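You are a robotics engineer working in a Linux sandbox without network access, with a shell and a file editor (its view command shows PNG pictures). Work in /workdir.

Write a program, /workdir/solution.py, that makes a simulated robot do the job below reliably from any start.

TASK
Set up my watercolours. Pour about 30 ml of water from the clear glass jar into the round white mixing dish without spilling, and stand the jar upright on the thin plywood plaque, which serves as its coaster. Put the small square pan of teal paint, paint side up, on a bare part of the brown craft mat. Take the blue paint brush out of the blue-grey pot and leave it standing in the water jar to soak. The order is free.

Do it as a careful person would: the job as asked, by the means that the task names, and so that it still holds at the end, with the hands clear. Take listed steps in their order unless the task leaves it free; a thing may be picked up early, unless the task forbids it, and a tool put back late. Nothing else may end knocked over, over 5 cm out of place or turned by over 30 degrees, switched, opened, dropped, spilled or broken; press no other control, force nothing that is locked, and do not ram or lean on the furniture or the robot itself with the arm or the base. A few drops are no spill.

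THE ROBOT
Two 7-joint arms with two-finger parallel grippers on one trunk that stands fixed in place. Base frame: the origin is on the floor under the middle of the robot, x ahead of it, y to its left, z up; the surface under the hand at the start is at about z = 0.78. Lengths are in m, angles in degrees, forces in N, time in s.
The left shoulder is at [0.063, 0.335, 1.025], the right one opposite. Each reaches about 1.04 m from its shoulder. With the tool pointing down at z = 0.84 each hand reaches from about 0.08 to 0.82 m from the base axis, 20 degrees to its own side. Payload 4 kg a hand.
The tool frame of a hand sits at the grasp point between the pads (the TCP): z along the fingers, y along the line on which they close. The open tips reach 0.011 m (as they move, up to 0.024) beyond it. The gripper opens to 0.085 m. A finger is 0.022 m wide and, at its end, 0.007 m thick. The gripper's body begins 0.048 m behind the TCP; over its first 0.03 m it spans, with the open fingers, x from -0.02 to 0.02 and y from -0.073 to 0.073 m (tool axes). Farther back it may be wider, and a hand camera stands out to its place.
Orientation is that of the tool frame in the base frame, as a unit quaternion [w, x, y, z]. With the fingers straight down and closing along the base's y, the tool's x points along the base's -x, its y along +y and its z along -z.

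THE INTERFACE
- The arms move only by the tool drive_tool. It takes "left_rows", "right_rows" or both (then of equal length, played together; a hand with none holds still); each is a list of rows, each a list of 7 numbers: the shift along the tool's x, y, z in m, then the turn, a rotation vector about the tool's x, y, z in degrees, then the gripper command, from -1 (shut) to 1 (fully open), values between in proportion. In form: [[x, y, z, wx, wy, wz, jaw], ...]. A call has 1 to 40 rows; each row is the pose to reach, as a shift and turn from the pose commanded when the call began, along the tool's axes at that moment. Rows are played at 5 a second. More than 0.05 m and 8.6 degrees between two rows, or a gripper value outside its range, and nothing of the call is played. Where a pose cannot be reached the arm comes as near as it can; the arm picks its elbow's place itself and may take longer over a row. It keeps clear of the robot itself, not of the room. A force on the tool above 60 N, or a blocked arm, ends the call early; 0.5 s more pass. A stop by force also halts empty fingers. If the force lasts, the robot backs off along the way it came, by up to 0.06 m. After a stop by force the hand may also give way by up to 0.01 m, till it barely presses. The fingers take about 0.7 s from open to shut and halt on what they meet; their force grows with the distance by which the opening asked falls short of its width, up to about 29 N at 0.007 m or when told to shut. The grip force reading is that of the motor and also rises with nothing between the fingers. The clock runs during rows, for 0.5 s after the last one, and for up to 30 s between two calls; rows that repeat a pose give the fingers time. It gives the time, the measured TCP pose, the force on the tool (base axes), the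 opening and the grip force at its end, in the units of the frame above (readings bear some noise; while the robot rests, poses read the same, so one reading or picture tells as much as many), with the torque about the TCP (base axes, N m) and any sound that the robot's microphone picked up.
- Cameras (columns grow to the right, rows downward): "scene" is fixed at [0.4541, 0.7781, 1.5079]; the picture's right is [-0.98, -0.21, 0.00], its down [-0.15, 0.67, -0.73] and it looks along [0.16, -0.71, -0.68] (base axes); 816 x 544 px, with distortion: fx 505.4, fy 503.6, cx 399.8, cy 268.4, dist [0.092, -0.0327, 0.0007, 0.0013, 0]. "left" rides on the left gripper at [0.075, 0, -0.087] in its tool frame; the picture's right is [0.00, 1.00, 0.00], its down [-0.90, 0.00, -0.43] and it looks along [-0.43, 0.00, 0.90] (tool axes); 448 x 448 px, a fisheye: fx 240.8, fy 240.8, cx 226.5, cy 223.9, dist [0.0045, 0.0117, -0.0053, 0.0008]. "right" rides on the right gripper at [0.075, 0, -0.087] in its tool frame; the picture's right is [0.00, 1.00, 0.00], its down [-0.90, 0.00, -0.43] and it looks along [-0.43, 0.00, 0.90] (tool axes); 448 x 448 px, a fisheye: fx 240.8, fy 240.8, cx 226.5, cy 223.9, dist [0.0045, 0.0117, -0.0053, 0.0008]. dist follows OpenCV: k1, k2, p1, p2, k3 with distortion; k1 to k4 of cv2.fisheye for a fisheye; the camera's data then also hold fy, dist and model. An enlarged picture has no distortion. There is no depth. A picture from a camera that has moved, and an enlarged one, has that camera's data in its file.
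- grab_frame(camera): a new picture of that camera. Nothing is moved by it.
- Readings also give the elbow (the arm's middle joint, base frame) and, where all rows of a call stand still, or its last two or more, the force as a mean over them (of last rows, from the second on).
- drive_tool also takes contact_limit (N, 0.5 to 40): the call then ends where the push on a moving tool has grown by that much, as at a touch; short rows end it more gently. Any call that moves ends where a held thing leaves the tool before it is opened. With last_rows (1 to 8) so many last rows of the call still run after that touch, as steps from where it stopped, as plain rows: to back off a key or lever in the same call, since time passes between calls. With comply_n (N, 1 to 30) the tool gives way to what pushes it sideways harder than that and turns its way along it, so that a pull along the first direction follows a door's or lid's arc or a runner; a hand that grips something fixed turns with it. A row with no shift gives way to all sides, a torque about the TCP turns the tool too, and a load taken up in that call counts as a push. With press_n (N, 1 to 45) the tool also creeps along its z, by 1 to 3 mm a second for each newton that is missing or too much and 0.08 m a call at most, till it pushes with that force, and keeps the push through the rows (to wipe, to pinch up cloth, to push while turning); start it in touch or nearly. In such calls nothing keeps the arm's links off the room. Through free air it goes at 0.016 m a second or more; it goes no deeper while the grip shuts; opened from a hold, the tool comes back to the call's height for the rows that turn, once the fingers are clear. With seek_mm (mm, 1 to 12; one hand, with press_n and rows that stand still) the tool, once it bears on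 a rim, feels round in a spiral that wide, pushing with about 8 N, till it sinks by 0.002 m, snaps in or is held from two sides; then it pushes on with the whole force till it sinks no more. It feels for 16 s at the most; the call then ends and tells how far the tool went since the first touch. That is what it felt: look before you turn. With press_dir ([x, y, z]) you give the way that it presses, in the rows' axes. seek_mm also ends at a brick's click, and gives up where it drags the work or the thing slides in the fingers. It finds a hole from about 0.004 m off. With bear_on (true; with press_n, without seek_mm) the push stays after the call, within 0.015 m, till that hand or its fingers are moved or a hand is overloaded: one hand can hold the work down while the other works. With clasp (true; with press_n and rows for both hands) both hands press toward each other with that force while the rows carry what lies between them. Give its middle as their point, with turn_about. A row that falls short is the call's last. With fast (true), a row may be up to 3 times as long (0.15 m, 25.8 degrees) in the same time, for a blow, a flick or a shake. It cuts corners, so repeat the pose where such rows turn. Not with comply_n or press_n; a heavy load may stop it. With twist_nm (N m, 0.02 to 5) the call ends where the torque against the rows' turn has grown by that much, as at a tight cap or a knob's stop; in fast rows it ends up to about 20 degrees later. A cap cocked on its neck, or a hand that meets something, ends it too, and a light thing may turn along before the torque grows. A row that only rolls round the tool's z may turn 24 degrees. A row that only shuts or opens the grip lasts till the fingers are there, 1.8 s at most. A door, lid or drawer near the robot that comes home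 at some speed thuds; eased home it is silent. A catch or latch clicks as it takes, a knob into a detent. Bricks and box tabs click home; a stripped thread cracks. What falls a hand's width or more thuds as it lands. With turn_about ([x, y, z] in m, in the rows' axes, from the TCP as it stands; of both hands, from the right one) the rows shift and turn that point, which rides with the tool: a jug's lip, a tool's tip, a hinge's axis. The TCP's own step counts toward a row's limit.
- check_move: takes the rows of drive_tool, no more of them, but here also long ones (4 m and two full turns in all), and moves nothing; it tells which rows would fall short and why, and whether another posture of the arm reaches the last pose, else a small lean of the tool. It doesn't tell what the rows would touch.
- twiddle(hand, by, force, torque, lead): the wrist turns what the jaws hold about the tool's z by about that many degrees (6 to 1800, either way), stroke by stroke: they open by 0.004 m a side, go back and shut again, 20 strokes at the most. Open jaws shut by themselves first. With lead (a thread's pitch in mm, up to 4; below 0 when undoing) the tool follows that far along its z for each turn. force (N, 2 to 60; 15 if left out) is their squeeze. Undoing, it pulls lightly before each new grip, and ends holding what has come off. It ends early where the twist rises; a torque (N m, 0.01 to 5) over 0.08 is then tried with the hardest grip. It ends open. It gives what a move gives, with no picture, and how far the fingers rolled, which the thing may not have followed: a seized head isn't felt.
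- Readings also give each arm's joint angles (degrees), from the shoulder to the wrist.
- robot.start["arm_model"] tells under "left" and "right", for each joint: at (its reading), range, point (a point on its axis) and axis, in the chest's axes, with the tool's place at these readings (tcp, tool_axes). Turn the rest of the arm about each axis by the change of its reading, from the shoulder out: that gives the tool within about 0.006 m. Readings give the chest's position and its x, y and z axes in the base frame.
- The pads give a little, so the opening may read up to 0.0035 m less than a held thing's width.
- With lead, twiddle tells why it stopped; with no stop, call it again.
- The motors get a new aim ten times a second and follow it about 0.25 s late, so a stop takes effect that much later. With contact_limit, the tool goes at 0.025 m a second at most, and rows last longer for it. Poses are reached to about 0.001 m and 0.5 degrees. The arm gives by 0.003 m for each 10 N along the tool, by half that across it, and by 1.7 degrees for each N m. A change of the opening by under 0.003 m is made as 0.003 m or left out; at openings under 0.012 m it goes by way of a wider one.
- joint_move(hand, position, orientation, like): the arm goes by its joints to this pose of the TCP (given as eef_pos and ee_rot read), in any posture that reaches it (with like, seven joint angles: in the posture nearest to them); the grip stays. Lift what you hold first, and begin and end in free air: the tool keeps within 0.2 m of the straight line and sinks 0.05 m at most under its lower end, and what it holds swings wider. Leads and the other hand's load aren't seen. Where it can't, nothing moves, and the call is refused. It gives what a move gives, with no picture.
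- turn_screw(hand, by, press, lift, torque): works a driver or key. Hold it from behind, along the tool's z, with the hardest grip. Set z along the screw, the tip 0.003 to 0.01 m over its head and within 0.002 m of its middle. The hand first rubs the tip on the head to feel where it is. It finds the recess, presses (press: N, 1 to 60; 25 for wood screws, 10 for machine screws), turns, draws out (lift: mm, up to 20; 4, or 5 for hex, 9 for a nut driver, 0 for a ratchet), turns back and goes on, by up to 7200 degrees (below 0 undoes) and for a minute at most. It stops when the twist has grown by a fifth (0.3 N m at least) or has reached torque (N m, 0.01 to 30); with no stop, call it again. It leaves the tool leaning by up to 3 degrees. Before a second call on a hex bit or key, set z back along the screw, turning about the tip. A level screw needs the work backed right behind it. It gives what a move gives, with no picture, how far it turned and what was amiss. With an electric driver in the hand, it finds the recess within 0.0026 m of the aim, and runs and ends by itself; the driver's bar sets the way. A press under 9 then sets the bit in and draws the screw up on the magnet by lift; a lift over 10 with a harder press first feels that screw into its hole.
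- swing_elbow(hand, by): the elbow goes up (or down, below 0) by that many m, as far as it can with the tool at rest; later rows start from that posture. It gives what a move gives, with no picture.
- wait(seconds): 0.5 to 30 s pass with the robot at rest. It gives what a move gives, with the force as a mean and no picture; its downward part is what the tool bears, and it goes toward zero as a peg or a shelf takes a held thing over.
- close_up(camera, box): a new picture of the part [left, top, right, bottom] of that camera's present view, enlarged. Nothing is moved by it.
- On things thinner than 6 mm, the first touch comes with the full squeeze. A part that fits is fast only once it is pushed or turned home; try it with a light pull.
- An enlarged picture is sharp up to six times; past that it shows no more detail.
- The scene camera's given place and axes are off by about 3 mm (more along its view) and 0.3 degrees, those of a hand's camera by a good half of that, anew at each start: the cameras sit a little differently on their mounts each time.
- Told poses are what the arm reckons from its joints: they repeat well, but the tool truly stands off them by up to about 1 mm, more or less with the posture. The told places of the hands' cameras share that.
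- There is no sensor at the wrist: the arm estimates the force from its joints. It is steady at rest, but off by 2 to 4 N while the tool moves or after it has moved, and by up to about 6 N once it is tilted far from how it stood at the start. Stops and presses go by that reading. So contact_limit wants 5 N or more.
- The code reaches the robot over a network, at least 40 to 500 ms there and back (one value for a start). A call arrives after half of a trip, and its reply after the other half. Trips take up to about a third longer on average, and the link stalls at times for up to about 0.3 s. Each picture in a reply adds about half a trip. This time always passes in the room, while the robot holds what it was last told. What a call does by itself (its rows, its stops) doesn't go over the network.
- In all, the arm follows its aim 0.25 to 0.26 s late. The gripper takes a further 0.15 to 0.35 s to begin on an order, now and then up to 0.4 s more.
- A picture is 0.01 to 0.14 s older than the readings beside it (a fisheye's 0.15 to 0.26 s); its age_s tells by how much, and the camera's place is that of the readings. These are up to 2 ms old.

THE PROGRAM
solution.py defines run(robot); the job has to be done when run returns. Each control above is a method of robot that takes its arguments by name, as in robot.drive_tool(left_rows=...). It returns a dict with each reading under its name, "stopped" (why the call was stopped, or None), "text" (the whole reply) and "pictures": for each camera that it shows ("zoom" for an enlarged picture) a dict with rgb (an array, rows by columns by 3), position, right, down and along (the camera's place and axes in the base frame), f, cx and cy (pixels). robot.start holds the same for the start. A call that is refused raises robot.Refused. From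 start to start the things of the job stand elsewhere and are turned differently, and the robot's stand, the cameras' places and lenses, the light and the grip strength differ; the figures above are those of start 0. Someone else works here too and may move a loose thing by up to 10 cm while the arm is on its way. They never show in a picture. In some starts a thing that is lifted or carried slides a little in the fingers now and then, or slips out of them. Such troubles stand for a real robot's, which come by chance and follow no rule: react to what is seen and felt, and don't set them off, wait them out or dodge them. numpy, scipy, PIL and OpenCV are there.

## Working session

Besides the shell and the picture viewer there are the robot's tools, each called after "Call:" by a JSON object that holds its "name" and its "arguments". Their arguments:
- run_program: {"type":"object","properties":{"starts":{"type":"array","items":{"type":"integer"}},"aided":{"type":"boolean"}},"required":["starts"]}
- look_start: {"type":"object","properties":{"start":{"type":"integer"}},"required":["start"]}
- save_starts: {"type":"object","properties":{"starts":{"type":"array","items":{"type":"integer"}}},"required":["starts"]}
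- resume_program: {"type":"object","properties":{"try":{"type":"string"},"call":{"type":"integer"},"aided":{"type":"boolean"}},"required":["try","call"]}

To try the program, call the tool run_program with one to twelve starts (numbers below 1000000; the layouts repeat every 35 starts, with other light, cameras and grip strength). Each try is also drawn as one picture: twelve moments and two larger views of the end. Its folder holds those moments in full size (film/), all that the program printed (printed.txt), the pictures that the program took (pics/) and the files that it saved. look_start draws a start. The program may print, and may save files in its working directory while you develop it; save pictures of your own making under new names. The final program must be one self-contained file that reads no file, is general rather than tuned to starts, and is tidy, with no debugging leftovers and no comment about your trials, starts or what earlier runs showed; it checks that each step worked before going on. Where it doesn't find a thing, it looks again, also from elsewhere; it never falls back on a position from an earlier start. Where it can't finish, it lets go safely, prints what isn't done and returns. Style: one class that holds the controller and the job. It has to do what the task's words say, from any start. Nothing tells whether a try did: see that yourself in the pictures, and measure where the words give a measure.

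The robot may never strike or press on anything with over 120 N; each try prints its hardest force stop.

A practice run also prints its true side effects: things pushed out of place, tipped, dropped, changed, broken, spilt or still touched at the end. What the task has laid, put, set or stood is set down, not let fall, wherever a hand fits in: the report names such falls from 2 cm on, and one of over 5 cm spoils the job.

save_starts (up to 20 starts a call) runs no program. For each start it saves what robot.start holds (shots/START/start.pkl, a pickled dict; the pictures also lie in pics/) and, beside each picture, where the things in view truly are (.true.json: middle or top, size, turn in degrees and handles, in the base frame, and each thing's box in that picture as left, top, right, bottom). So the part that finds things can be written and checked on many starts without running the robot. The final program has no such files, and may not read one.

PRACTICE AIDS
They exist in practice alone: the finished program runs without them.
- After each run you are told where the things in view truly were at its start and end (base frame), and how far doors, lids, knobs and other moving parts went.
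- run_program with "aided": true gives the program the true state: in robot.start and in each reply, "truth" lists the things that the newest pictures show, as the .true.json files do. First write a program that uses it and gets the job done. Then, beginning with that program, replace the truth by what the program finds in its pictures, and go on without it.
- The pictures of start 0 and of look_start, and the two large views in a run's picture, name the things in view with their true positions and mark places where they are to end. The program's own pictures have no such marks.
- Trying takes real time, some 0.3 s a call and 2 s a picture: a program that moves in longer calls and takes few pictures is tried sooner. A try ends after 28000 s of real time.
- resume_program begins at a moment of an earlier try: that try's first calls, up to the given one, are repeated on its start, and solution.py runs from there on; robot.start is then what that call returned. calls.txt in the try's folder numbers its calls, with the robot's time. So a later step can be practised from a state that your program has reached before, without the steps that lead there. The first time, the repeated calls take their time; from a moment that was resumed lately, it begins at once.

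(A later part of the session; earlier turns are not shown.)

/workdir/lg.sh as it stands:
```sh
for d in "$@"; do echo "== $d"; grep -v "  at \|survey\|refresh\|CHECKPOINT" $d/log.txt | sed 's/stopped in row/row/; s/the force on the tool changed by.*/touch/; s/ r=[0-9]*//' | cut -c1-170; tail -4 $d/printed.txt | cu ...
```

```bash
cd /workdir && wc -l src/* && diff <(python3 - <<'E'
print(open('/tmp/final_029.py').read(),end='')
E
) solution.py | head -80; cat build.py
```

```text
  102 src/10_head.py
  124 src/20_robot.py
   89 src/30_geom.py
  328 src/40_find.py
   95 src/50_plan.py
  440 src/60_job.py
 1178 total
89a90
>         self.mishaps = RuntimeError, ValueError, robot.Refused
102d102
< 
227d226
< 
317d315
< 
391a390
>         self.note("near", name, place, score)
448a448
>         self.note("locate", name, place, share)
485a486
>             self.note("shares", shares)
487a489
>         self.note("gauge", standing, self.backed(mouth(value), RIM_HEIGHT), content or 0, np.array([share]), value)
538a541
>         self.note("brush", vessel, pose, score)
621a625
>                 self.note("survey", name, place, score)
636a641,643
>     def note(self, *a):
>         pass
> 
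719a727
>             self.note("choose", hand, best, costs[best], crowd, ok)
763,765c771,776
<             place, score = max((self.spot(name, [view], self.at[name]) for view in views), key=lambda found: found[1])
<             shift = place[:2] - self.at[name][:2]
<             if score > GOOD_MATCH[name] + 0.1 and np.linalg.norm(shift) > 0.012:
---
>             sightings = [(*self.spot(name, [view], self.at[name]), view["position"]) for view in views]
>             place, score, eye = max(sightings, key=lambda sighting: sighting[1])
>             self.note("refresh", name, place, score)
>             shift, ray = place[:2] - self.at[name][:2], eye - self.on_table(place)
>             doubt = 0.009 + 0.005 * (ray @ ray) / ray[2]
>             if score > GOOD_MATCH[name] + 0.1 and np.linalg.norm(shift) > doubt:
824c835
<         except (RuntimeError, self.robot.Refused):
---
>         except self.mishaps:
941a953
>         self.note("ready", np.linalg.inv(rims[0]) @ rims[1])
953a966
>         self.note("dishscore", score)
975a989
>             self.note("prepour", hand, heading, self.first_ml)
987a1002
>             self.note("poured", hand, self.poured)
1060a1076
>         self.note("brush", "hand", brush, score)
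1140c1156
<         for _ in range(24):
---
>         for _ in range(32):
1144c1160
<                 due = [(needs - self.seen, step) for _, needs, step in self.open_steps() if tries[step] < 6]
---
>                 due = [(needs - self.seen, step) for _, needs, step in self.open_steps() if tries[step] < 9]
1148c1164
<                 tries[step] += 3 if missing else 1
---
>                 tries[step] += 4 if missing else 1
1150a1167
>                 self.note("step", step.__name__)
1153c1170
<             except (RuntimeError, self.robot.Refused) as trouble:
---
>             except self.mishaps as trouble:
1154a1172
>                 self.note("TROUBLE", str(trouble))
1160a1179,1201
> 
> exec(open('/workdir/dev/spy.py').read())
> class Dev(Spy):
>     did=set()
>     def shift(s,key,name):
>         if key in s.did: return
>         s.did.add(key); rng=np.random.default_rng(int(abs(s.at['dish'][1])*1e4)+len(s.did))
>         for _ in range(500):
import glob,sys,re
src=''.join(open(f).read() for f in sorted(glob.glob('/workdir/src/*.py')))
open('/workdir/dev/core.py','w').write(src)
mode=sys.argv[1] if len(sys.argv)>1 else ''
if mode=='final':
    src=src.replace('''
    def note(self, *a):
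        pass
''','')
    src=re.sub(r'(?m)^ *self\.note\(.*\n','',src)
    src=re.sub(r'(?<!\n)\n(    # ---- )',r'\n\n\1',src)
    assert 'note(' not in src
    open('/workdir/solution.py','w').write(src)
elif mode: open('/workdir/solution.py','w').write(src+'\n'+open(f'/workdir/dev/{mode}.py').read())
```

```bash
cd /workdir && sed -n 1,560p src/60_job.py
```

```text
    # ---- taking and leaving things ----

    def holding(self):
        least, most = HOLDING[self.held.name]
        return least < self.width(self.held.hand) < most

    def check_hold(self):
        if not self.holding():
            raise RuntimeError(f"the {self.held.name} is not in the fingers")

    def take(self, hand, name, grasp, pose):
        """Go the last bit to a grasp and shut the fingers on the thing that is at the pose."""
        self.glide(hand, grasp, step=0.005, contact_limit=12)
        self.held = SimpleNamespace(hand=hand, name=name, grip=np.linalg.inv(pose) @ grasp)
        if name in ("brush", self.brush_in):
            self.brush = self.brush_in = None
        self.set_jaw(hand, -1.0)
        self.check_hold()

    def release(self, hand):
        """Open the fingers and draw them straight back."""
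        self.at[self.held.name] = np.r_[self.held_pose()[:2, 3], 0.0]
        self.set_jaw(hand, CLEAR_JAW[self.held.name])
        self.held = None
        self.glide(hand, self.backed(self.pose(hand), 0.075), step=0.02)
        self.jaw[hand] = 1.0

    def refresh(self):
        """See with both hands whether someone has moved any of the things that stand on the desk; tells which."""
        views, moved = [self.look(hand) for hand in HANDS], []
        for name in sorted(SIZE.keys() & self.at.keys() - {self.held.name}):
            sightings = [(*self.spot(name, [view], self.at[name]), view["position"]) for view in views]
            place, score, eye = max(sightings, key=lambda sighting: sighting[1])
            self.note("refresh", name, place, score)
            shift, ray = place[:2] - self.at[name][:2], eye - self.on_table(place)
            doubt = 0.009 + 0.005 * (ray @ ray) / ray[2]
            if score > GOOD_MATCH[name] + 0.1 and np.linalg.norm(shift) > doubt:
                self.at[name] = place
                moved.append(name)
                if name == self.brush_in:
                    self.brush[:2, 3] += shift
        return moved

    def stretches(self, line):
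        """The jar's way, cut short near the plaque, which it would push along if it slid down unseen."""
        line = np.array(self.paced(line, 0.004, 1.0))
        places = (line @ np.linalg.inv(self.held.grip))[:, :2, 3]
        close = np.linalg.norm(places - self.at["plaque"][:2], axis=1) < SIZE["jar"][0] + SIZE["plaque"][0] + 0.004
        run = np.cumsum(np.linalg.norm(np.diff(places, axis=0), axis=1) * close[1:])
        return np.split(line, np.flatnonzero(np.diff(np.ceil(run / 0.035))) + 2)

    def carry(self, hand, options, onward=0.0, ignore=()):
        """Carry what the hand holds, as low as it can go, to the best of some options; tells which."""
        name, hull = self.held.name, self.loaded_hull()
        costs = self.option_costs(hand, options, hull, [name, *ignore]) + self.crowding(options[:, 0], hull, [name])
        best, (up, across, down) = self.choose(hand, options, costs + onward, hull, [name], (0.0, 0.012, 0.03, 0.06))
        *stretches, last = self.stretches(np.concatenate([up, across])) if name == "jar" else [across]
        if not self.near(up[0], self.pose(hand), 0.002, 1.0):
            self.glide(hand, up, step=0.015)
        for stretch in stretches:
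            self.glide(hand, stretch, step=0.022, turn=5.0)
            if self.check_jar(hand, upright=False)[0]:
                self.check_jar(hand)
                if self.held_pose()[2, 3] < TABLE + 0.009:
                    raise RuntimeError("the jar has slid down in the fingers")
        self.glide(hand, last, down, step=0.022, turn=5.0)
        self.check_hold()
        return best

    def set_aside(self, hand):
        """Stand the held jar or pan on the nearest free part of the desk, unless it has slid down onto the desk."""
        name, now = self.held.name, self.held_pose()
        if name == "jar" and self.spot("jar", [self.look(hand)], now[:2, 3], 0.05)[1] > 0.85:
            self.lower(hand, self.pose(hand))
            return
        spots = now[:2, 3] + self.grid((-0.12, -0.12), (0.12, 0.12), 0.02).reshape(-1, 2)
        spots = spots[self.inside_desk(spots) > 0.06]
        stands = self.frame(self.on_table(spots), self.heading_of(now)) @ self.held.grip
        costs = 10 * np.linalg.norm(spots - now[:2, 3], axis=1)
        for other in SIZE.keys() & self.at.keys() - {name}:
            costs += 200 * np.maximum(SIZE[other][0] + 0.07 - np.linalg.norm(spots - self.at[other][:2], axis=1), 0)
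        options = np.stack([self.raised(stands, 0.018), stands, self.backed(stands, 0.075)], 1)
        self.lower(hand, stands[self.carry(hand, options, costs)])

    def let_go(self):
        """After a mishap, put down what is still held and free the hand; empty fingers rise before they open."""
        if self.held is None:
            return
        hand, name = self.held.hand, self.held.name
        try:
            self.check_hold()
            if name == "brush":
                self.dip_brush(hand, "pot")
            else:
                self.set_aside(hand)
        except self.mishaps:
            empty, now = self.set_jaw(hand, -1.0) < 0.003, self.pose(hand)
            lowest = np.min(self.apply(self.held_pose(), HULL[name][:, :3])[:, 2] - HULL[name][:, 3])
            self.play(hand, self.paced([now, self.raised(now, 0.06 if empty else TABLE - lowest)], 0.004, 5.0),
                      contact_limit=7)
        self.release(hand)

    # ---- the paint pan ----

    def pan_grasps(self):
        headings = (self.at["pan"][2] + np.arange(0, 360, 90) + 180) % 360 - 180
        grasps = self.tool(self.on_table(self.at["pan"], PAN_GRIP_HEIGHT), headings)
        return np.stack([self.raised(grasps, 0.11), grasps], 1)

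    def pan_places(self):
        """Poses that put the pan on bare mat, and a cost that favours much bare mat around it."""
        spots = self.grid(DESK_LOW, DESK_HIGH, 0.008).reshape(-1, 2)
        room = self.read_chart(self.bare_mat, spots)
        if room.max() < 0.036:
            raise RuntimeError("no bare part of the mat is large enough")
        roomy = room > min(room.max() - 0.006, 0.05)
        spots, room = np.repeat(spots[roomy], 4, 0), np.repeat(room[roomy], 4)
        headings = self.at["mat"][2] + 90.0 * np.arange(len(spots))
        places = self.tool(self.on_table(spots, PAN_GRIP_HEIGHT), headings)
        return np.stack([self.raised(places, 0.018), places], 1), 150 * (room.max() - room)

    def place_pan(self):
        places, cramped = self.pan_places()
        hand = self.best_hand(lambda hand: self.option_costs(hand, self.pan_grasps(), ignore=["pan"]).min()
                              + self.option_costs(hand, places, ignore=["pan"]).min())
        self.make_room(hand)
        for _ in range(4):
            grasps = self.pan_grasps()
            best, legs = self.choose(hand, grasps, self.option_costs(hand, grasps, ignore=["pan"]))
            self.glide(hand, *legs)
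            if self.locate("pan", hand) > 0.015:
                continue
            grasp = min(self.pan_grasps()[:, 1], key=lambda pose: np.abs(pose - grasps[best, 1]).sum())
            self.glide(hand, self.raised(grasp, 0.04))
            if self.locate("pan", hand) < 0.008:
                break
        else:
            raise RuntimeError("the pan doesn't stay in one place")
        self.take(hand, "pan", grasp, grasp @ np.linalg.inv(self.tool(PAN_GRIP_HEIGHT * UP)))
        self.glide(hand, self.raised(grasp, 0.018), step=0.01)
        self.refresh()
        self.lower(hand, places[self.carry(hand, places, cramped), 1])
        self.release(hand)

    # ---- the jar ----

    def jar_grip(self):
        """The tool's pose in the jar's frame, as it is meant to be."""
        return self.backed(self.tool(JAR_GRIP_HEIGHT * UP, 0.0, JAR_LEAN), 0.002)

    def jar_grasps(self, place):
        """For each heading: where the hand looks at a jar standing at a place, and where it grips it."""
        grasps = self.frame(self.on_table(place), HEADINGS) @ self.jar_grip()
        return np.stack([self.raised(self.backed(grasps, 0.1), 0.025), grasps], 1)

    def pouring(self, heading, tilt):
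        """The jar's pose at a tilt: it tips over its heel beside the dish till the lip is over the dish's middle."""
        t, radius = np.radians(tilt), SIZE["jar"][0]
        lip_ahead = RIM_HEIGHT * np.sin(t) - (radius - RIM_RADIUS) * np.cos(t)
        heel = np.minimum(-SIZE["dish"][0] - 0.017, LIP_BEYOND - lip_ahead)
        foot = np.stack([heel - radius * np.cos(t), 0 * t, HEEL_HEIGHT + radius * np.sin(t)], -1)
        return self.frame(self.on_table(self.at["dish"]), heading) @ self.frame(foot, 0.0, tilt)

    def pour_options(self, grip):
        return self.pouring(HEADINGS[:, None], np.array([0.0, 25.0, 50.0, 76.0])) @ grip

    @staticmethod
    def tilt_that_keeps(content):
        """The tilt at which that many ml stay in the jar."""
        tilts = np.arange(25.0, 90.0, 0.25)
        t = np.radians(tilts)[:, None]
        height = np.arange(FLOOR, RIM_HEIGHT, 0.0005) + 0.00025
        radius = np.interp(height, [SHOULDER, RIM_HEIGHT], [BORE, MOUTH])
        dry = np.clip((MOUTH - ((RIM_HEIGHT - height) * np.cos(t) + HEAD) / np.sin(t)) / radius, -1, 1)
        kept = (radius ** 2 * (np.arccos(dry) - dry * np.sqrt(1 - dry ** 2))).sum(1) * 0.0005 * 1e6
        return np.interp(content, kept[::-1], tilts[::-1])

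    def take_jar(self, hand, onward):
        """Find the jar from close by, grip it and lift it a little; gives its content."""
        for _ in range(4):
            grasps = self.jar_grasps(self.at["jar"])
            best, legs = self.choose(hand, grasps, self.option_costs(hand, grasps, ignore=["jar"]) + onward)
            self.glide(hand, *legs)
            self.at["jar"], moved = self.sight("jar", [self.look(hand)])
            if moved < 0.02:
                break
        else:
            raise RuntimeError("the jar doesn't stay in one place")
        jar = self.frame(self.on_table(self.at["jar"]), HEADINGS[best])
        jar[:2, 3] = self.gauge_jar(hand, jar, standing=True)[0][:2, 3]
        for distance in (0.06, 0.04, 0.02):
            self.glide(hand, self.backed(jar @ self.jar_grip(), distance), step=0.006, contact_limit=12)
            place = self.gauge_jar(hand, jar, standing=True)[0][:2, 3]
            if np.linalg.norm(place - jar[:2, 3]) > 0.006:
                raise RuntimeError("the jar has moved")
            jar[:2, 3] = place
        grasp = jar @ self.jar_grip()
        self.take(hand, "jar", grasp, jar)
        self.call("wait", seconds=CALM_TIME)
        seen, content = self.gauge_jar(hand, jar, level=True)
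        self.jar_bias = np.linalg.inv(jar) @ seen
        self.glide(hand, self.raised(grasp, 0.018), step=0.006)
        return content

    def check_jar(self, hand, upright=True):
        """Follow the jar if it has slid in the fingers since it was gripped; tells whether it has, and its content."""
        if upright:
            self.call("wait", seconds=CALM_TIME)
        self.check_hold()
        expected = self.held_pose()
        jar, content = self.gauge_jar(hand, expected @ self.jar_bias, level=upright)
        jar = jar @ np.linalg.inv(self.jar_bias)
        rims = [self.backed(pose, -RIM_HEIGHT) for pose in (expected, jar)]
        self.note("ready", np.linalg.inv(rims[0]) @ rims[1])
        slid = not self.near(*rims, *((0.002, 1.5) if upright else (0.003, 2.5)))
        if slid and upright:
            self.held.grip = np.linalg.inv(jar) @ self.pose(hand)
        return slid, content

    def tip_jar(self, hand, heading, start, end):
        self.glide(hand, self.pouring(heading, np.linspace(start, end, 16)) @ self.held.grip, step=0.012, turn=3.0)

    def ready_to_pour(self, hand):
        """With the jar tilted short of pouring: whether it still sits as it did, over the dish."""
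        slid, _ = self.check_jar(hand, upright=False)
        _, score = self.spot("dish", [self.look(hand)], self.at["dish"], 0.012)
        self.note("dishscore", score)
        return not slid and score > 0.75 * GOOD_MATCH["dish"]

    def tally(self, content):
        """Work out from what is left in the jar how much has been poured."""
        if content is None:
            raise RuntimeError("the water's level doesn't show")
        self.first_ml = self.first_ml or content
        self.poured = self.first_ml - content

    def has_poured(self):
        return self.poured is not None and self.poured > ENOUGH_ML

    def pour(self, hand, onward):
        """Pour, read the level in the upright jar, and pour again while too little has gone into the dish."""
        for _ in range(7):
            self.refresh()
            heading = HEADINGS[self.carry(hand, self.pour_options(self.held.grip), onward, ["dish"])]
            self.check_jar(hand)
            if not self.near(self.held.grip, self.jar_grip(), 0.013, 14.0):
                raise RuntimeError("the jar has slid too far in the fingers to pour from")
            if self.locate("dish", hand) > 0.015:
                continue
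            self.note("prepour", hand, heading, self.first_ml)
            tilts = self.tilt_that_keeps(self.first_ml - WANTED_ML) + self.more_tilt + POUR_TILTS
            self.tip_jar(hand, heading, 0.0, tilts[0])
            try:
                if not self.ready_to_pour(hand):
                    continue
                before, self.poured = self.poured, None
                self.play(hand, list(self.pouring(heading, tilts) @ self.held.grip))
            finally:
                if self.holding():
                    self.tip_jar(hand, heading, self.tilt_of(self.held_pose()), 0.0)
                slid, content = self.check_jar(hand)
            self.tally(content)
            self.note("poured", hand, self.poured)
            if self.has_poured():
                return
            shortfall = SLID_SHORTFALL if slid else WANTED_ML - self.poured
            self.more_tilt += (shortfall - REPEAT_GAIN * (self.poured - before)) / ML_PER_DEGREE
        raise RuntimeError("the pouring doesn't come off")

    def stand_options(self):
        """For each heading: the jar just above the plaque, standing on it, and the hand drawn back from it."""
        stands = self.frame(self.on_table(self.at["plaque"], PLAQUE_TOP), HEADINGS) @ self.held.grip
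        return np.stack([self.raised(stands, 0.016), stands, self.backed(stands, 0.075)], 1)

    def stand_jar(self, hand):
        self.refresh()
        for _ in range(4):
            best = self.carry(hand, self.stand_options(), ignore=["plaque"])
            if "plaque" not in self.refresh():
                break
        else:
            raise RuntimeError("the plaque doesn't stay in one place")
        self.check_jar(hand)
        self.lower(hand, self.stand_options()[best, 1])
        self.release(hand)

    def handle_jar(self):
        """Pour if that is still to do, then stand the jar on the plaque."""
        def onward(hand):
            """For each heading of the grasp and of the pour, the least cost of what follows them."""
            swing = np.abs(HEADINGS[:, None] - HEADINGS) / 110
            stand = self.option_costs(hand, self.jar_grasps(self.at["plaque"]), ignore=["jar", "plaque"])
            pour = self.option_costs(hand, self.pour_options(self.jar_grip()), ignore=["jar", "dish"])
            after_pour = (swing + np.minimum(stand, 8 + stand / 100)).min(1)
            return (swing + (stand if self.has_poured() else pour + after_pour)).min(1), after_pour

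        hand = self.best_hand(lambda hand: np.min(
            self.option_costs(hand, self.jar_grasps(self.at["jar"]), ignore=["jar"]) + onward(hand)[0]))
        after_grasp, after_pour = onward(hand)
        self.make_room(hand)
        content = self.take_jar(hand, after_grasp - after_grasp.min())
        if self.poured is None:
            self.tally(content)
        if not self.has_poured():
            self.pour(hand, after_pour - after_pour.min())
        self.stand_jar(hand)

    # ---- the brush ----

    def brush_grasps(self):
        """Ways to take the brush by its handle: where the hand looks at it, grips it and has it lifted clear."""
        if self.brush_in:
            rolls, angles = self.grid((-180, -45), (170, -25), 10.0).reshape(-1, 2).T
            grasps = self.brush @ self.tool(BRUSH_GRIP * UP, rolls, angles)
        else:
            point, axis = self.apply(self.brush, BRUSH_GRIP * UP), self.brush[:3, 2]
            point[2] = max(point[2] + 0.012, TABLE + 0.0265)
            headings = np.degrees(np.arctan2(axis[1], axis[0])) + np.array([0, 0, 0, 180, 180])
            grasps = self.tool(point, headings, np.array([-15, 0, 15, 25, 40]))
        return np.stack([self.backed(grasps, 0.1), grasps, self.raised(grasps, 0.122 if self.brush_in else 0.06)], 1)

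    def dip_options(self, vessel, grip):
        """For each heading: the brush leaning a little, over the vessel's mouth, entering it, and on its floor."""
        aside, floor, tilt = BRUSH_REST[vessel]
        turned = self.frame(heading=-self.heading_of(grip)) @ grip
        towards = self.frame(self.on_table(self.at[vessel]), np.arange(-180, 180, 10.0))
        tips = (-0.006, 0.0, 0.13), (-0.006, 0.0, 0.095), (-0.65 * aside, 0.0, floor + 0.004)
        return np.concatenate([towards[:, None] @ self.frame(tips, 0.0, tilt - 9) @ self.frame(heading=roll) @ turned
                               for roll in np.arange(0, 360, 45.0)])

    def check_brush(self, hand):
        """See how the brush sits in the fingers now."""
        self.check_hold()
        brush = self.held_pose()
        views = [self.zoom(each, self.apply(brush, 0.1 * UP), 0.11) for each in (hand, OTHER[hand])]
        brush, score = self.fit_brush(views, brush, (0.004, 0.001, 0.004, 1.0, 5.0, 1.0), self.pose(hand))
        self.note("brush", "hand", brush, score)
        if score > GOOD_MATCH["brush"]:
            self.held.grip = np.linalg.inv(brush) @ self.pose(hand)

    def vessel_moved(self, vessel):
        """Whether the vessel under the brush has moved; where the fingers hide it, only a clear sighting counts."""
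        if np.linalg.inv(self.held.grip)[0, 3] < 0:
            return vessel in self.refresh()
        place, moved = self.sight(vessel, [self.look(hand) for hand in HANDS])
        if moved > 0.009:
            self.at[vessel] = place
        return moved > 0.009

    def dip_brush(self, hand, vessel):
        """Stand the held brush in a vessel, bristles down."""
        for _ in range(4):
            best = self.carry(hand, self.dip_options(vessel, self.held.grip), ignore=[vessel])
            self.check_brush(hand)
            if not self.vessel_moved(vessel):
                break
        else:
            raise RuntimeError(f"the {vessel} doesn't stay in one place")
        over, entering, down = self.dip_options(vessel, self.held.grip)[best]
        self.glide(hand, over, step=0.015)
        stopped = self.play(hand, self.paced([over, entering, down], 0.005, 5.0), contact_limit=9)
        self.check_hold()
        if stopped and self.pose(hand)[2, 3] > down[2, 3] + 0.018:
            self.glide(hand, over, step=0.015)
            raise RuntimeError(f"the brush met something on its way into the {vessel}")

    def soak_brush(self):
        def costs(hand):
            grasps = self.brush_grasps()
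            dips = [self.option_costs(hand, self.dip_options("jar", grip), ignore=["jar", "brush"]).min()
                    for grip in np.linalg.inv(self.brush) @ grasps[:1 if self.brush_in else None, 1]]
            return self.option_costs(hand, grasps, ignore=["brush"]) + dips

        hand = self.best_hand(lambda hand: costs(hand).min())
        self.make_room(hand)
        self.jaw[hand] = CLEAR_JAW["brush"]
        for _ in range(4):
            grasps = self.brush_grasps()
            best, legs = self.choose(hand, grasps, costs(hand))
            self.glide(hand, *legs)
            name = self.brush_in or "brush"
            self.at[name], _ = self.sight(name, [self.look(each) for each in HANDS])
            middle = self.on_table(self.at[name], 0.14 if self.brush_in else 0.0)
            views = [self.zoom(each, middle, 0.11) for each in (hand, OTHER[hand])]
            self.brush, score = self.sight_brush(views, self.brush_in)
            if score < GOOD_MATCH["brush"]:
                raise RuntimeError("the brush is not where it was")
            _, grasp, lifted = min(self.brush_grasps(), key=lambda option: np.abs(option - grasps[best]).sum())
            if self.near(grasp, grasps[best, 1], 0.015, 12.0):
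                break
        else:
            raise RuntimeError("the brush doesn't stay in one place")
        self.glide(hand, self.backed(grasp, 0.06), step=0.02)
        self.take(hand, "brush", grasp, self.brush)
        self.glide(hand, lifted, step=0.012)
        self.check_brush(hand)
        self.dip_brush(hand, "jar")
        self.release(hand)

    # ---- the job ----

    def open_steps(self):
        """What the last survey leaves to do: each step's wording, the things that it needs and its method."""
        steps = []
        if "pan" not in self.seen or self.read_chart(self.bare_mat, self.at["pan"][None])[0] < 0.031:
            steps.append(("the paint pan is not on the mat", {"pan", "mat"}, self.place_pan))
        if not self.has_poured():
            steps.append(("the water is not poured", {"jar", "dish", "plaque"}, self.handle_jar))
        elif not self.is_at("jar", self.at.get("plaque"), 0.012):
            steps.append(("the jar is not on its coaster", {"jar", "dish", "plaque"}, self.handle_jar))
        if "brush" not in self.seen or self.brush_in != "jar":
            steps.append(("the brush is not in the jar", {"brush", "jar", "pot"}, self.soak_brush))
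        return steps

    def run(self):
        tries = Counter()
        for _ in range(32):
            try:
                self.let_go()
                self.survey()
                due = [(needs - self.seen, step) for _, needs, step in self.open_steps() if tries[step] < 9]
                if not due:
                    break
                missing, step = due[0]
                tries[step] += 4 if missing else 1
                if missing:
                    raise RuntimeError(f"can't find the {' or the '.join(sorted(missing))}")
                self.note("step", step.__name__)
                step()
                self.unable = dict.fromkeys(HANDS, 0)
            except self.mishaps as trouble:
                print(f"Trouble: {trouble}.")
                self.note("TROUBLE", str(trouble))
        left = [wording for wording, _, _ in self.open_steps()]
        print(f"Not done: {'; '.join(left)}." if left else f"Done; {self.poured:.0f} ml went into the dish.")


def run(robot):
    Watercolours(robot).run()
```

```bash
cd /workdir && cat src/10_head.py src/20_robot.py src/50_plan.py; cat dev/moved.py; bash lg.sh runs/030*085* runs/030*85 2>/dev/null | head -80; ls runs | tail -8
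```

```text
"""Set up the watercolours: paint pan on the mat, water in the dish, jar on its coaster, brush in the jar."""
from collections import Counter
from types import SimpleNamespace

import cv2
import numpy as np
from scipy import ndimage
from scipy.spatial.transform import Rotation

HANDS = ("left", "right")
SIDE = {"left": 1.0, "right": -1.0}
OTHER = {"left": "right", "right": "left"}
UP = np.array([0.0, 0.0, 1.0])
TABLE = 0.78
DESK_LOW, DESK_HIGH = np.array([0.20, -0.70]), np.array([1.04, 0.70])
CHART_STEP, TALLEST = 0.004, 0.25
HEADINGS = np.arange(-130.0, 131.0, 5.0)

# The arm, and its hand as spheres in the tool frame.
UPPER_ARM, FOREARM, HAND_LENGTH = 0.421, 0.314, 0.31
ELBOW_UP = [10.0, -10.0, 0.0, 90.0, 0.0, 80.0, 0.0]
CAMERA_PLACE = np.array([0.075, 0.0, -0.087])
CAMERA_AXES = {"right": [0.0, 1.0, 0.0], "down": [-0.903, 0.0, -0.43], "along": [-0.43, 0.0, 0.903]}
HAND_HULL = np.array(
    [(0, side * y, z, r) for side in (-1, 1)
     for y, z, r in ((0.047, 0.002, 0.012), (0.050, -0.018, 0.014), (0.055, -0.040, 0.021), (0.048, -0.065, 0.025))]
    + [(0, 0, z, 0.046) for z in (-0.10, -0.15, -0.20, -0.25, -0.31)]
    + [(0.083, 0, -0.097, 0.026), (0.06, 0, -0.16, 0.04), (-0.045, 0, -0.11, 0.03)])

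# Weights on log red, green and blue.
LIGHT = (0.0, 0.0, 1.0)
GREEN = (0.0, 1.0, 0.0)
RED = (1.0, -1.0, 0.0)
YELLOW = (0.0, 1.0, -1.0)
TEAL = (-1.0, 0.5, 0.5)
BLUE = (-1.0, 0.0, 1.0)
WATER = (-1.5, 0.0, 0.5)
GRIPPER_DARK = -0.8

# Radius and height of an upright cylinder around each loose thing.
SIZE = {"jar": (0.037, 0.095), "dish": (0.043, 0.026), "pan": (0.033, 0.015),
        "plaque": (0.058, 0.011), "pot": (0.040, 0.105)}
# The outline by which a thing is known: half length, half width, corner radius, height, colour, contrast.
OUTLINE = {"jar": (0.0324, 0.0324, 0.0324, 0.095, LIGHT, 0.04),
           "dish": (0.0427, 0.0427, 0.0427, 0.025, LIGHT, 0.08),
           "pan": (0.0205, 0.0205, 0.002, 0.013, TEAL, 0.15),
           "plaque": (0.050, 0.035, 0.008, 0.003, YELLOW, 0.04),
           "pot": (0.039, 0.039, 0.039, 0.104, BLUE, 0.06),
           "mat": (0.230, 0.190, 0.002, 0.0, YELLOW, 0.03),
           "brush": (0.075, 0.006, 0.005, 0.006, BLUE, 0.1)}
GOOD_MATCH = {"jar": 0.55, "dish": 0.62, "pan": 0.55, "plaque": 0.62, "pot": 0.46, "mat": 0.4, "brush": 0.35}
COVERED_MATCH = 0.42

# The jar, and how it is held and poured from.
RIM_RADIUS, RIM_HEIGHT, RIM_HALF_WIDTH = 0.0324, 0.095, 0.0015
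BORE, FLOOR, SHOULDER, MOUTH = 0.034, 0.006, 0.082, 0.031
ML_PER_M = np.pi * BORE ** 2 * 1e6
JAR_HULL = np.array([(0.03 * np.cos(a), 0.03 * np.sin(a), 0.008, 0.008) for a in np.arange(12) * np.pi / 6]
                    + [(0, 0, 0.037, 0.037), (0, 0, 0.07, 0.037)])
JAR_LEAN, JAR_GRIP_HEIGHT = 55.0, 0.068
WANTED_ML, ENOUGH_ML, CALM_TIME = 30.0, 25.0, 3.0
LIP_BEYOND, HEEL_HEIGHT, HEAD = 0.006, 0.021, 0.0015
# Tilts, row by row, about the one that would leave the right amount in the jar at rest. The pour is brisk and
# is cut off sharply, since a trickle runs down the outside of the glass.
POUR_TILTS = np.array([-12, -10, -7, -4, -1, 1, 2, 2, 2, -2, -8, -14, -18, -20, -20]) + 0.7
# For topping up: what a degree more of tilt yields, the share of its yield that a pour adds if it is repeated,
# and the ml that are made up for by more tilt if the jar slid while it poured.
ML_PER_DEGREE, REPEAT_GAIN, SLID_SHORTFALL = 5.7, 0.2, 4.0

PLAQUE_TOP, PAN_GRIP_HEIGHT = 0.004, 0.024
PAN_HULL = np.array([(x, y, 0.008, 0.008) for x in (-0.019, 0, 0.019) for y in (-0.019, 0, 0.019)])

# The brush's frame has its origin at the tip of the bristles and its z along the handle.
BRUSH_LENGTH, BRUSH_FERRULE, BRUSH_GRIP = 0.2, 0.05, 0.162
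BRUSH_HULL = np.array([(0, 0, z, 0.008) for z in np.arange(0.008, 0.2, 0.024)])
# A brush at rest in a vessel: how far its tip is from the axis, the tip's height, and its tilt.
BRUSH_REST = {"pot": (0.018, 0.010, 26.0), "jar": (0.029, 0.012, 31.0)}

# Of each thing that is carried: its spheres, the openings at which the fingers hold it, and the jaw that clears it.
HULL = {"jar": JAR_HULL, "pan": PAN_HULL, "brush": BRUSH_HULL}
CLEAR_JAW = {"jar": 1.0, "pan": 0.6, "brush": 0.3}
HOLDING = {"jar": (0.068, 0.078), "pan": (0.044, 0.054), "brush": (0.004, 0.017)}


class Watercolours:
    """Finds the things with the hand cameras, plans the arms' ways and does the job."""

    def __init__(self, robot):
        self.robot = robot
        self.mishaps = RuntimeError, ValueError, robot.Refused
        self.state = dict(robot.start)
        self.jaw = {hand: 1.0 for hand in HANDS}
        self.views = {}
        self.at = {}
        self.seen = set()
        self.desk_low, self.desk_high = DESK_LOW, DESK_HIGH
        self.bare_mat, self.room = np.zeros((1, 1)), None
        self.brush = self.brush_in = None
        self.held = None
        self.unable = dict.fromkeys(HANDS, 0)
        self.jar_bias = self.first_ml = self.poured = None
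        self.more_tilt = 0.0
    # ---- the robot ----

    def call(self, control, **arguments):
        reply = getattr(self.robot, control)(**arguments)
        self.state.update(reply)
        return reply

    def pose(self, hand):
        w, x, y, z = self.state[f"{hand}_ee_rot"]
        pose = self.frame(self.state[f"{hand}_eef_pos"])
        pose[:3, :3] = Rotation.from_quat([x, y, z, w]).as_matrix()
        return pose

    def width(self, hand):
        return self.state[f"{hand}_gripper_width"]

    def held_pose(self):
        """Where the held thing is; its `grip` is the tool's pose in the thing's own frame."""
        return self.pose(self.held.hand) @ np.linalg.inv(self.held.grip)

    def rows(self, hand, poses):
        steps = np.linalg.inv(self.pose(hand)) @ np.asarray(poses)
        turns = Rotation.from_matrix(steps[:, :3, :3]).as_rotvec(degrees=True)
        return {f"{hand}_rows": np.column_stack([steps[:, :3, 3], turns, np.full(len(steps), self.jaw[hand])]).tolist()}

    def can_reach(self, hand, poses):
        reply = self.robot.check_move(**self.rows(hand, poses))
        return "fall short" not in reply["text"]

    def play(self, hand, poses, **limits):
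        """Drive through the poses, one a row; tells why it stopped, if it did."""
        for first in range(0, len(poses), 39):
            stopped = self.call("drive_tool", **self.rows(hand, poses[first:first + 39]), **limits)["stopped"]
            if stopped:
                return stopped
        return None

    def paced(self, poses, step, turn):
        """Rows along a line of poses that ease in and out and keep within a step and a turn."""
        poses = np.asarray(poses)
        shifts = np.diff(poses[:, :3, 3], axis=0)
        turns = Rotation.from_matrix(np.swapaxes(poses[:-1, :3, :3], 1, 2) @ poses[1:, :3, :3]).as_rotvec()
        lengths = np.maximum(np.linalg.norm(shifts, axis=1) / step, np.degrees(np.linalg.norm(turns, axis=1)) / turn)
        run = np.r_[0, np.cumsum(lengths + 1e-9)]
        count = int(np.ceil(run[-1])) + 3
        speed = np.minimum(1, np.minimum(np.arange(count), np.arange(count)[::-1]) * 0.25 + 0.25)
        at = np.interp(np.cumsum(speed) / speed.sum() * run[-1], run, np.arange(len(poses)))
        index = np.minimum(at.astype(int), len(turns) - 1)
        share = (at - index)[:, None]
        rows = poses[index]
        rows[:, :3, 3] += share * shifts[index]
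        rows[:, :3, :3] = rows[:, :3, :3] @ Rotation.from_rotvec(share * turns[index]).as_matrix()
        return list(rows)

    def glide(self, hand, *legs, step=0.04, turn=7.0, **limits):
        """Move along legs (a pose, or a line of poses) and check that the hand got there."""
        rows = [self.pose(hand)]
        for leg in legs:
            rows += self.paced([rows[-1], *np.reshape(leg, (-1, 4, 4))], step, turn)
        stopped = self.play(hand, rows[1:], **limits)
        if stopped:
            raise RuntimeError(f"the {hand} hand was stopped: {stopped}")
        if not self.near(self.pose(hand), rows[-1], 0.006, 3.0):
            raise RuntimeError(f"the {hand} hand fell short of its aim")

    def lower(self, hand, goal):
        """Ease a held thing down till it meets its support."""
        def above():
            return self.pose(hand)[2, 3] - goal[2, 3]

        heights = np.r_[np.arange(0.06, 0.008, -0.003), np.arange(0.007, -0.009, -0.001)] - 0.0005
        self.glide(hand, self.raised(goal, above()), step=0.008)
        for _ in range(5):
            before = above()
            if not self.play(hand, self.raised(goal, heights[heights < before - 0.0005]), contact_limit=7):
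                break
            if above() < 0.003 or before - above() < 0.001:
                return
        raise RuntimeError(f"nothing bears the {self.held.name}")

    def set_jaw(self, hand, jaw):
        self.jaw[hand] = jaw
        self.play(hand, [self.pose(hand)] * 3)
        return self.width(hand)

    def jump(self, hand, pose):
        """Bring an empty hand to a pose high over the desk, with the elbow up."""
        now, self.jaw[hand] = self.pose(hand), 1.0
        if self.near(now, pose, 0.004, 2.0):
            return
        if now[2, 3] < TABLE + 0.29:
            self.play(hand, self.paced([now, self.raised(now, TABLE + 0.3 - now[2, 3])], 0.045, 8.0))
        x, y, z, w = Rotation.from_matrix(pose[:3, :3]).as_quat().tolist()
        try:
            self.call("joint_move", hand=hand, position=pose[:3, 3].tolist(), orientation=[w, x, y, z], like=ELBOW_UP)
        except self.robot.Refused:
            self.glide(hand, pose)

    def make_room(self, hand):
        """Take the other hand aside, to where its camera overlooks the work."""
        side = -SIDE[hand]
        self.jump(OTHER[hand], self.tool((0.42, 0.48 * side, TABLE + 0.44), -50.0 * side, 35.0))

    def look(self, hand):
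        """A picture from a hand, with the desk top's colour in it to take out the camera's cast and exposure."""
        view = dict(self.call("grab_frame", camera=hand)["pictures"][hand])
        points = self.on_table(self.grid((0.38, -0.55), (0.62, 0.55), 0.01)).reshape(-1, 3)
        colours = np.stack([self.sample(view, channel, points) for channel in np.eye(3)], 1)
        colours = colours[colours[:, 1] > np.log(np.percentile(view["rgb"], 85) + 8) - 0.5]
        hidden = len(colours) <= 500 and hand in self.views
        view["desk"] = self.views[hand]["desk"] if hidden else np.median(colours, 0)
        self.views[hand] = view
        return view

    def zoom(self, hand, centre, radius):
        """An enlarged picture of a ball of space."""
        pose, last = self.pose(hand), self.views[hand]
        view = {**last, "position": self.apply(pose, CAMERA_PLACE),
                **{axis: pose[:3, :3] @ direction for axis, direction in CAMERA_AXES.items()}}
        half = view["f"] * np.arctan(radius / np.linalg.norm(centre - view["position"]))
        size = np.array(last["rgb"].shape[1::-1])
        middle = np.clip(self.project(view, centre), 10, size - 10)
        box = np.r_[np.maximum(middle - half, 0), np.minimum(middle + half, size)]
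        return {**self.call("close_up", camera=hand, box=box.tolist())["pictures"]["zoom"], "desk": last["desk"]}
    # ---- planning ----

    def strain(self, hand, poses):
        """How awkward tool poses are for an arm: far, cramped, rolled over, or with the wrist bent or twisted much."""
        def excess(value, scale):
            return (np.maximum(value, 0) / scale) ** 2

        shoulder = np.add(self.state["chest position"], [0.06, 0.33 * SIDE[hand], 0.0])
        fingers = poses[..., :3, 2]
        wrist = poses[..., :3, 3] - HAND_LENGTH * fingers
        distance = np.linalg.norm(wrist - shoulder, axis=-1)
        out = self.unit(wrist - shoulder)
        across = self.unit(np.cross(UP, out))
        cosine = np.clip((distance ** 2 + FOREARM ** 2 - UPPER_ARM ** 2) / (2 * distance * FOREARM), -1, 1)[..., None]
        forearm = out * cosine - np.cross(out, across) * np.sqrt(1 - cosine ** 2)
        bend = np.degrees(np.arccos(np.clip((forearm * fingers).sum(-1), -1, 1)))
        twist = np.degrees(np.arccos(np.clip(-(across * poses[..., :3, 1]).sum(-1), -1, 1)))
        return (excess(distance - 0.64, 0.04) + excess(0.42 - distance, 0.07) + excess(bend - 80, 20)
                + excess(twist - 30, 55) + excess(0.22 - wrist[..., 0], 0.06)
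                + excess(-poses[..., 2, 0] - 0.4, 0.1) + excess(np.abs(poses[..., 2, 1]) - 0.35, 0.12))

    def off_brush(self, points):
        """How far points are from the brush's axis."""
        local = (points - self.brush[:3, 3]) @ self.brush[:3, :3]
        local[..., 2] -= np.clip(local[..., 2], 0, BRUSH_LENGTH)
        return np.linalg.norm(local, axis=-1)

    def crowding(self, poses, hull, ignore=()):
        """How near a hull of spheres comes to anything on the desk; large where it would touch."""
        centres = np.swapaxes(poses[..., :3, :3] @ hull[:, :3].T + poses[..., :3, 3:], -1, -2)
        index = np.moveaxis((centres - self.on_table(DESK_LOW)) / (3 * CHART_STEP), -1, 0)
        gap = ndimage.map_coordinates(self.room, index, order=1, mode="nearest")
        for name, (radius, height) in SIZE.items():
            if name in self.at and name not in ignore:
                aside = np.linalg.norm(centres[..., :2] - self.at[name][:2], axis=-1) - radius
                above = centres[..., 2] - TABLE - height
                gap = np.minimum(gap, np.hypot(np.maximum(aside, 0), np.maximum(above, 0)))
        if self.brush is not None and "brush" not in ignore:
            gap = np.minimum(gap, self.off_brush(centres) - 0.01)
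        gap = (gap - hull[:, 3]).min(-1)
        return 3 * (np.maximum(0.02 - gap, 0) / 0.02) ** 2 + 30 * np.clip((0.004 - gap) / 0.004, 0, 1)

    def loaded_hull(self):
        """The hand's spheres, with those of what it holds."""
        spheres = HULL[self.held.name]
        centres = self.apply(np.linalg.inv(self.held.grip), spheres[:, :3])
        return np.vstack([HAND_HULL, np.column_stack([centres, spheres[:, 3]])])

    def way(self, hand, goal, hull, ignore, rises):
        """The best bowed and raised way to a pose: its three legs (up, across, down) and how crowded it is."""
        start = self.pose(hand)
        share = np.linspace(0, 1, 21)[:, None]
        turn = Rotation.from_matrix(start[:3, :3].T @ goal[:3, :3]).as_rotvec()
        bows = self.grid((-0.18, -0.18), (0.18, 0.18), 0.03).reshape(-1, 2)
        lowest = min(start[2, 3] + 0.02, goal[2, 3])
        ways = np.tile(start, (len(rises), len(bows), len(share), 1, 1))
        ways[..., :3, :3] = start[:3, :3] @ Rotation.from_rotvec(share * turn).as_matrix()
        ways[..., :2, 3] += share * (goal - start)[:2, 3] + 4 * share * (1 - share) * bows[:, None]
        for raised, rise in zip(ways, rises):
            raised[..., 2, 3] = np.linspace(max(start[2, 3], lowest + rise), max(goal[2, 3], lowest + rise), len(share))
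        crowd = self.crowding(ways, hull, ignore)
        cost = (2 * crowd.mean(-1) + 0.3 * crowd.max(-1) + self.strain(hand, ways).mean(-1)
                + 4 * np.linalg.norm(bows, axis=1) + np.arange(len(rises))[:, None] * 0.7)
        if self.held is not None:
            cost += 100 * np.maximum(0.045 - self.inside_desk(ways[..., :2, 3]), 0).mean(-1)
        best = np.unravel_index(cost.argmin(), cost.shape)
        return [ways[best][:1], ways[best][1:], goal[None]], crowd[best].max()

    def option_costs(self, hand, options, hull=HAND_HULL, ignore=()):
        """The cost of each option, an option being the key poses of one way to do a step."""
        return self.strain(hand, options).max(-1) + self.crowding(options, hull, ignore).max(-1)

    def choose(self, hand, options, costs, hull=HAND_HULL, ignore=(), rises=(0.0, 0.08, 0.16, 0.24)):
        """The cheapest option that the arm can do from here, and a clear way to its first pose."""
        start = self.pose(hand)
        turns = Rotation.from_matrix(start[:3, :3].T @ options[:, 0, :3, :3]).magnitude()
        costs = costs + 0.5 * turns + 20 * (turns > 2.8)
        for _ in range(10):
            best = costs.argmin()
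            if costs[best] > 28:
                break
            legs, crowd = self.way(hand, options[best, 0], hull, ignore, rises)
            ok = crowd < 25 and self.can_reach(hand, [legs[0][0], *legs[1][3::4], *options[best]])
            self.note("choose", hand, best, costs[best], crowd, ok)
            if ok:
                return best, legs
            similar = [self.near(option[0], options[best, 0], 0.05, 12.0) for option in options]
            costs = np.where(similar, np.inf, costs)
        self.unable[hand] += 1
        raise RuntimeError(f"no clear way for the {hand} hand")

    def best_hand(self, cost_for):
        """The hand that suits a step best, unless it has just proved unable."""
        return min(HANDS, key=lambda hand: cost_for(hand) + 15 * self.unable[hand])

exec(open('/workdir/dev/spy.py').read())
class Dev(Spy):
    did=set()
    def shift(s,key,name):
        if key in s.did: return
        s.did.add(key); rng=np.random.default_rng(int(abs(s.at['dish'][1])*1e4)+len(s.did))
        for _ in range(500):
            a=rng.uniform(0,6.28); d=rng.uniform(.06,.1)*np.array([np.cos(a),np.sin(a)]); p=s.at[name][:2]+d
            room=ndimage.map_coordinates(s.room,((np.r_[p,TABLE+.02]-s.on_table(DESK_LOW))/(3*CHART_STEP))[:,None],order=1)[0]
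            if s.inside_desk(p)>.06 and room>.06 and all(np.linalg.norm(p-s.at[o][:2])>.12 for o in SIZE if o!=name and not(name=='jar' and o=='plaque') and not (s.held and o==s.held.name)): break
        s.at[name]=s.at[name]+np.r_[d,0]; s.p('STALE',key,d)
        if name=='pot': s.brush[:2,3]+=d
    def handle_jar(s): s.shift('jar1','jar'); super().handle_jar()
    def soak_brush(s): s.shift('pot','pot'); super().soak_brush()
    def dip_brush(s,hand,v): s.shift('jar2','jar'); super().dip_brush(hand,v)
    def refresh(s):
        r=super().refresh()
        if s.held.name=='jar': s.shift(*(('plaque',)*2 if s.has_poured() else ('dish',)*2))
        if r: s.p('MOVED',r)
        return r
def run(robot):
    s=Dev(robot); s.run(); s.p('end',s.poured,[w for w,_,_ in s.open_steps()])
== runs/030*085*
== runs/030_start85
[6 t=18] brush pot [-0.1 -0.6 -1.2] tilt 25.9 26 hd -90 0.94
[8 t=18] brush jar [-286.6   55.    -2.8] tilt 31.0 26 hd 170 0.0
[8 t=18] step place_pan
[10 t=31] choose left 3 1.621 0.0 True
[12 t=35] near pan [1. 1.] 0.93
[12 t=35] locate pan [1.1 1.6] 0.84
[14 t=37] near pan [1.1 1.7] 0.94
[14 t=37] locate pan [0.8 1.2] 1.0
[20 t=44] choose left 35 0.281 0.0 True
[21 t=48] STOP drive_tool row 15 (left hand): the held thing left the tool; the commanded pose is now the measured one
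[21 t=48] TROUBLE the left hand was stopped: row 15 (left hand): the held thing left the tool; the commanded pose is now the measured one
[32 t=66] brush pot [ 1.1 -2.8 -0.7] tilt 25.5 26 hd -92 0.95
[34 t=66] brush jar [-259.9   72.1   -2.5] tilt 31.1 26 hd 81 0.01
[34 t=66] step place_pan
[36 t=74] choose left 3 0.202 0.0 True
[38 t=78] near pan [-1.   1.9] 0.93
[38 t=78] locate pan [-0.1  1. ] 1.0
[40 t=80] near pan [-0.1  1. ] 0.94
[40 t=80] locate pan [-0.6  0.7] 1.0
[46 t=87] choose left 35 0.155 0.0 True
[49 t=95] STOP drive_tool row 13 (left hand): touch
[49 t=95]   lowered 1.3 F [-1.3, 0.4, 1.3]
[58 t=109] brush pot [ 0.6 -1.9 -0.8] tilt 25.8 26 hd -91 0.94
[60 t=109] brush jar [-260.4   71.3   -2.2] tilt 30.9 26 hd 81 0.01
[60 t=109] step handle_jar
[60 t=109] STALE jar1 [-0.0157 -0.0723]
[62 t=117] choose left 9 1.314 0.0 True
[64 t=123] near jar [1.9 0.2] 1.0
[65 t=123] choose left 8 0.872 0.0 True
[67 t=127] near jar [3.  1.4] 1.0
[68 t=127] gauge True [ 1.7  0.8 -0.3] tilt 0.0 0 ml 0 [1.]
[70 t=130] gauge True [1.6 0.9 0.1] tilt 0.0 0 ml 0 [1.]
[72 t=132] gauge True [ 1.4  0.5 -0.2] tilt 0.0 0 ml 0 [1.]
[74 t=134] gauge True [1.5 0.9 0.3] tilt 0.0 0 ml 0 [1.]
[78 t=142] gauge False [1.4 0.1 0.1] tilt 0.4 0 ml 139.6 [1.]
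[81 t=144] STALE dish [-0.0752  0.025 ]
[82 t=144] choose left 10 2.507 0.195 True
[86 t=157] gauge False [ 1.6  0.6 -1.1] tilt 0.2 0 ml 138.3 [1.]
[86 t=157] ready [-0.1 -0.2 -0.5] [-0.1 -0.1 -0. ]
[87 t=157] near dish [  59.6 -127.2] 0.28
[87 t=157] TROUBLE the dish is not where it was
[89 t=157] choose left 46 2.993 0.06 True
[92 t=164] STOP drive_tool row 14 (left hand): touch
[92 t=164]   lowered 0.4 F [-2.6, 1.1, -4.0]
[101 t=182] brush pot [-0.  -1.3 -1.2] tilt 25.6 26 hd -91 0.94
[103 t=182] brush jar [-206.1  525.2   -2.4] tilt 31.2 26 hd -119 0.0
[111 t=194] step handle_jar
[113 t=198] choose left 15 2.645 0.0 True
[115 t=204] near jar [0.4 1.9] 1.0
[116 t=204] choose left 13 2.452 0.0 True
[118 t=208] near jar [1.6 3. ] 1.0
[119 t=208] gauge True [ 1.2  1.2 -1. ] tilt 0.0 0 ml 0 [1.]
[121 t=212] gauge True [ 1.3  1.2 -0.8] tilt 0.0 0 ml 0 [1.]
[123 t=214] gauge True [ 1.3  1.1 -0.3] tilt 0.0 0 ml 0 [1.]
[125 t=216] gauge True [ 1.4  1.3 -0.2] tilt 0.0 0 ml 0 [1.]
[129 t=223] gauge False [ 1.2  0.9 -0.3] tilt 0.4 0 ml 138.7 [1.]
[133 t=225] choose left 13 2.568 0.0 True
[137 t=236] gauge False [ 0.7  0.4 -1.2] tilt 4.6 4 ml 139.5 [0.96]
[137 t=236] ready [-4.   0.7 -0.6] [ 0.4 -3.9 -0. ]
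[138 t=236] near dish [2.2 0.4] 0.68
[138 t=236] locate dish [2.2 0.8] 0.79
[141 t=236] choose left 16 2.192 0.0 True
[145 t=247] gauge False [ 0.8  1.  -0.5] tilt 3.3 3 ml 140.1 [1.]
[145 t=247] ready [-2.2 -0.1 -5.5] [-0.4 -2.7 -0. ]
[146 t=247] near dish [0.8 1.4] 0.95
[146 t=247] locate dish [0.5 1.9] 0.99
[146 t=247] prepour left -50.0 139.573
[148 t=252] gauge False [0.5 2.2 1.7] tilt 56.5 54 ml 0 [0.93]
[148 t=252] ready [-0.1  0.1  1.1] [0.3 2.5 0. ]
[149 t=252] dishscore 0.733
[153 t=264] gauge False [ 0.2  0.9 -0.4] tilt 0.3 0 ml 112.7 [1.]
[153 t=264] ready [0.3 0.1 0.1] [-0.  0. -0.]
[153 t=264] poured left 26.888
[155 t=264] STALE plaque [0.0472 0.0621]
[156 t=264] choose left 16 0.909 0.0 True
[159 t=275] gauge False [-0.2  2.4 -0. ] tilt 1.2 0 ml 0 [1.]
[159 t=275] ready [0.2 0.3 0.1] [0.2 1.4 0. ]
[161 t=276] gauge False [-0.9  2.1 -0.5] tilt 0.8 2 ml 0 [1.]
029_start1035
029_start1036
029_start1037
029_start1038
030_start83
030_start85
030_start89
030_start95
```

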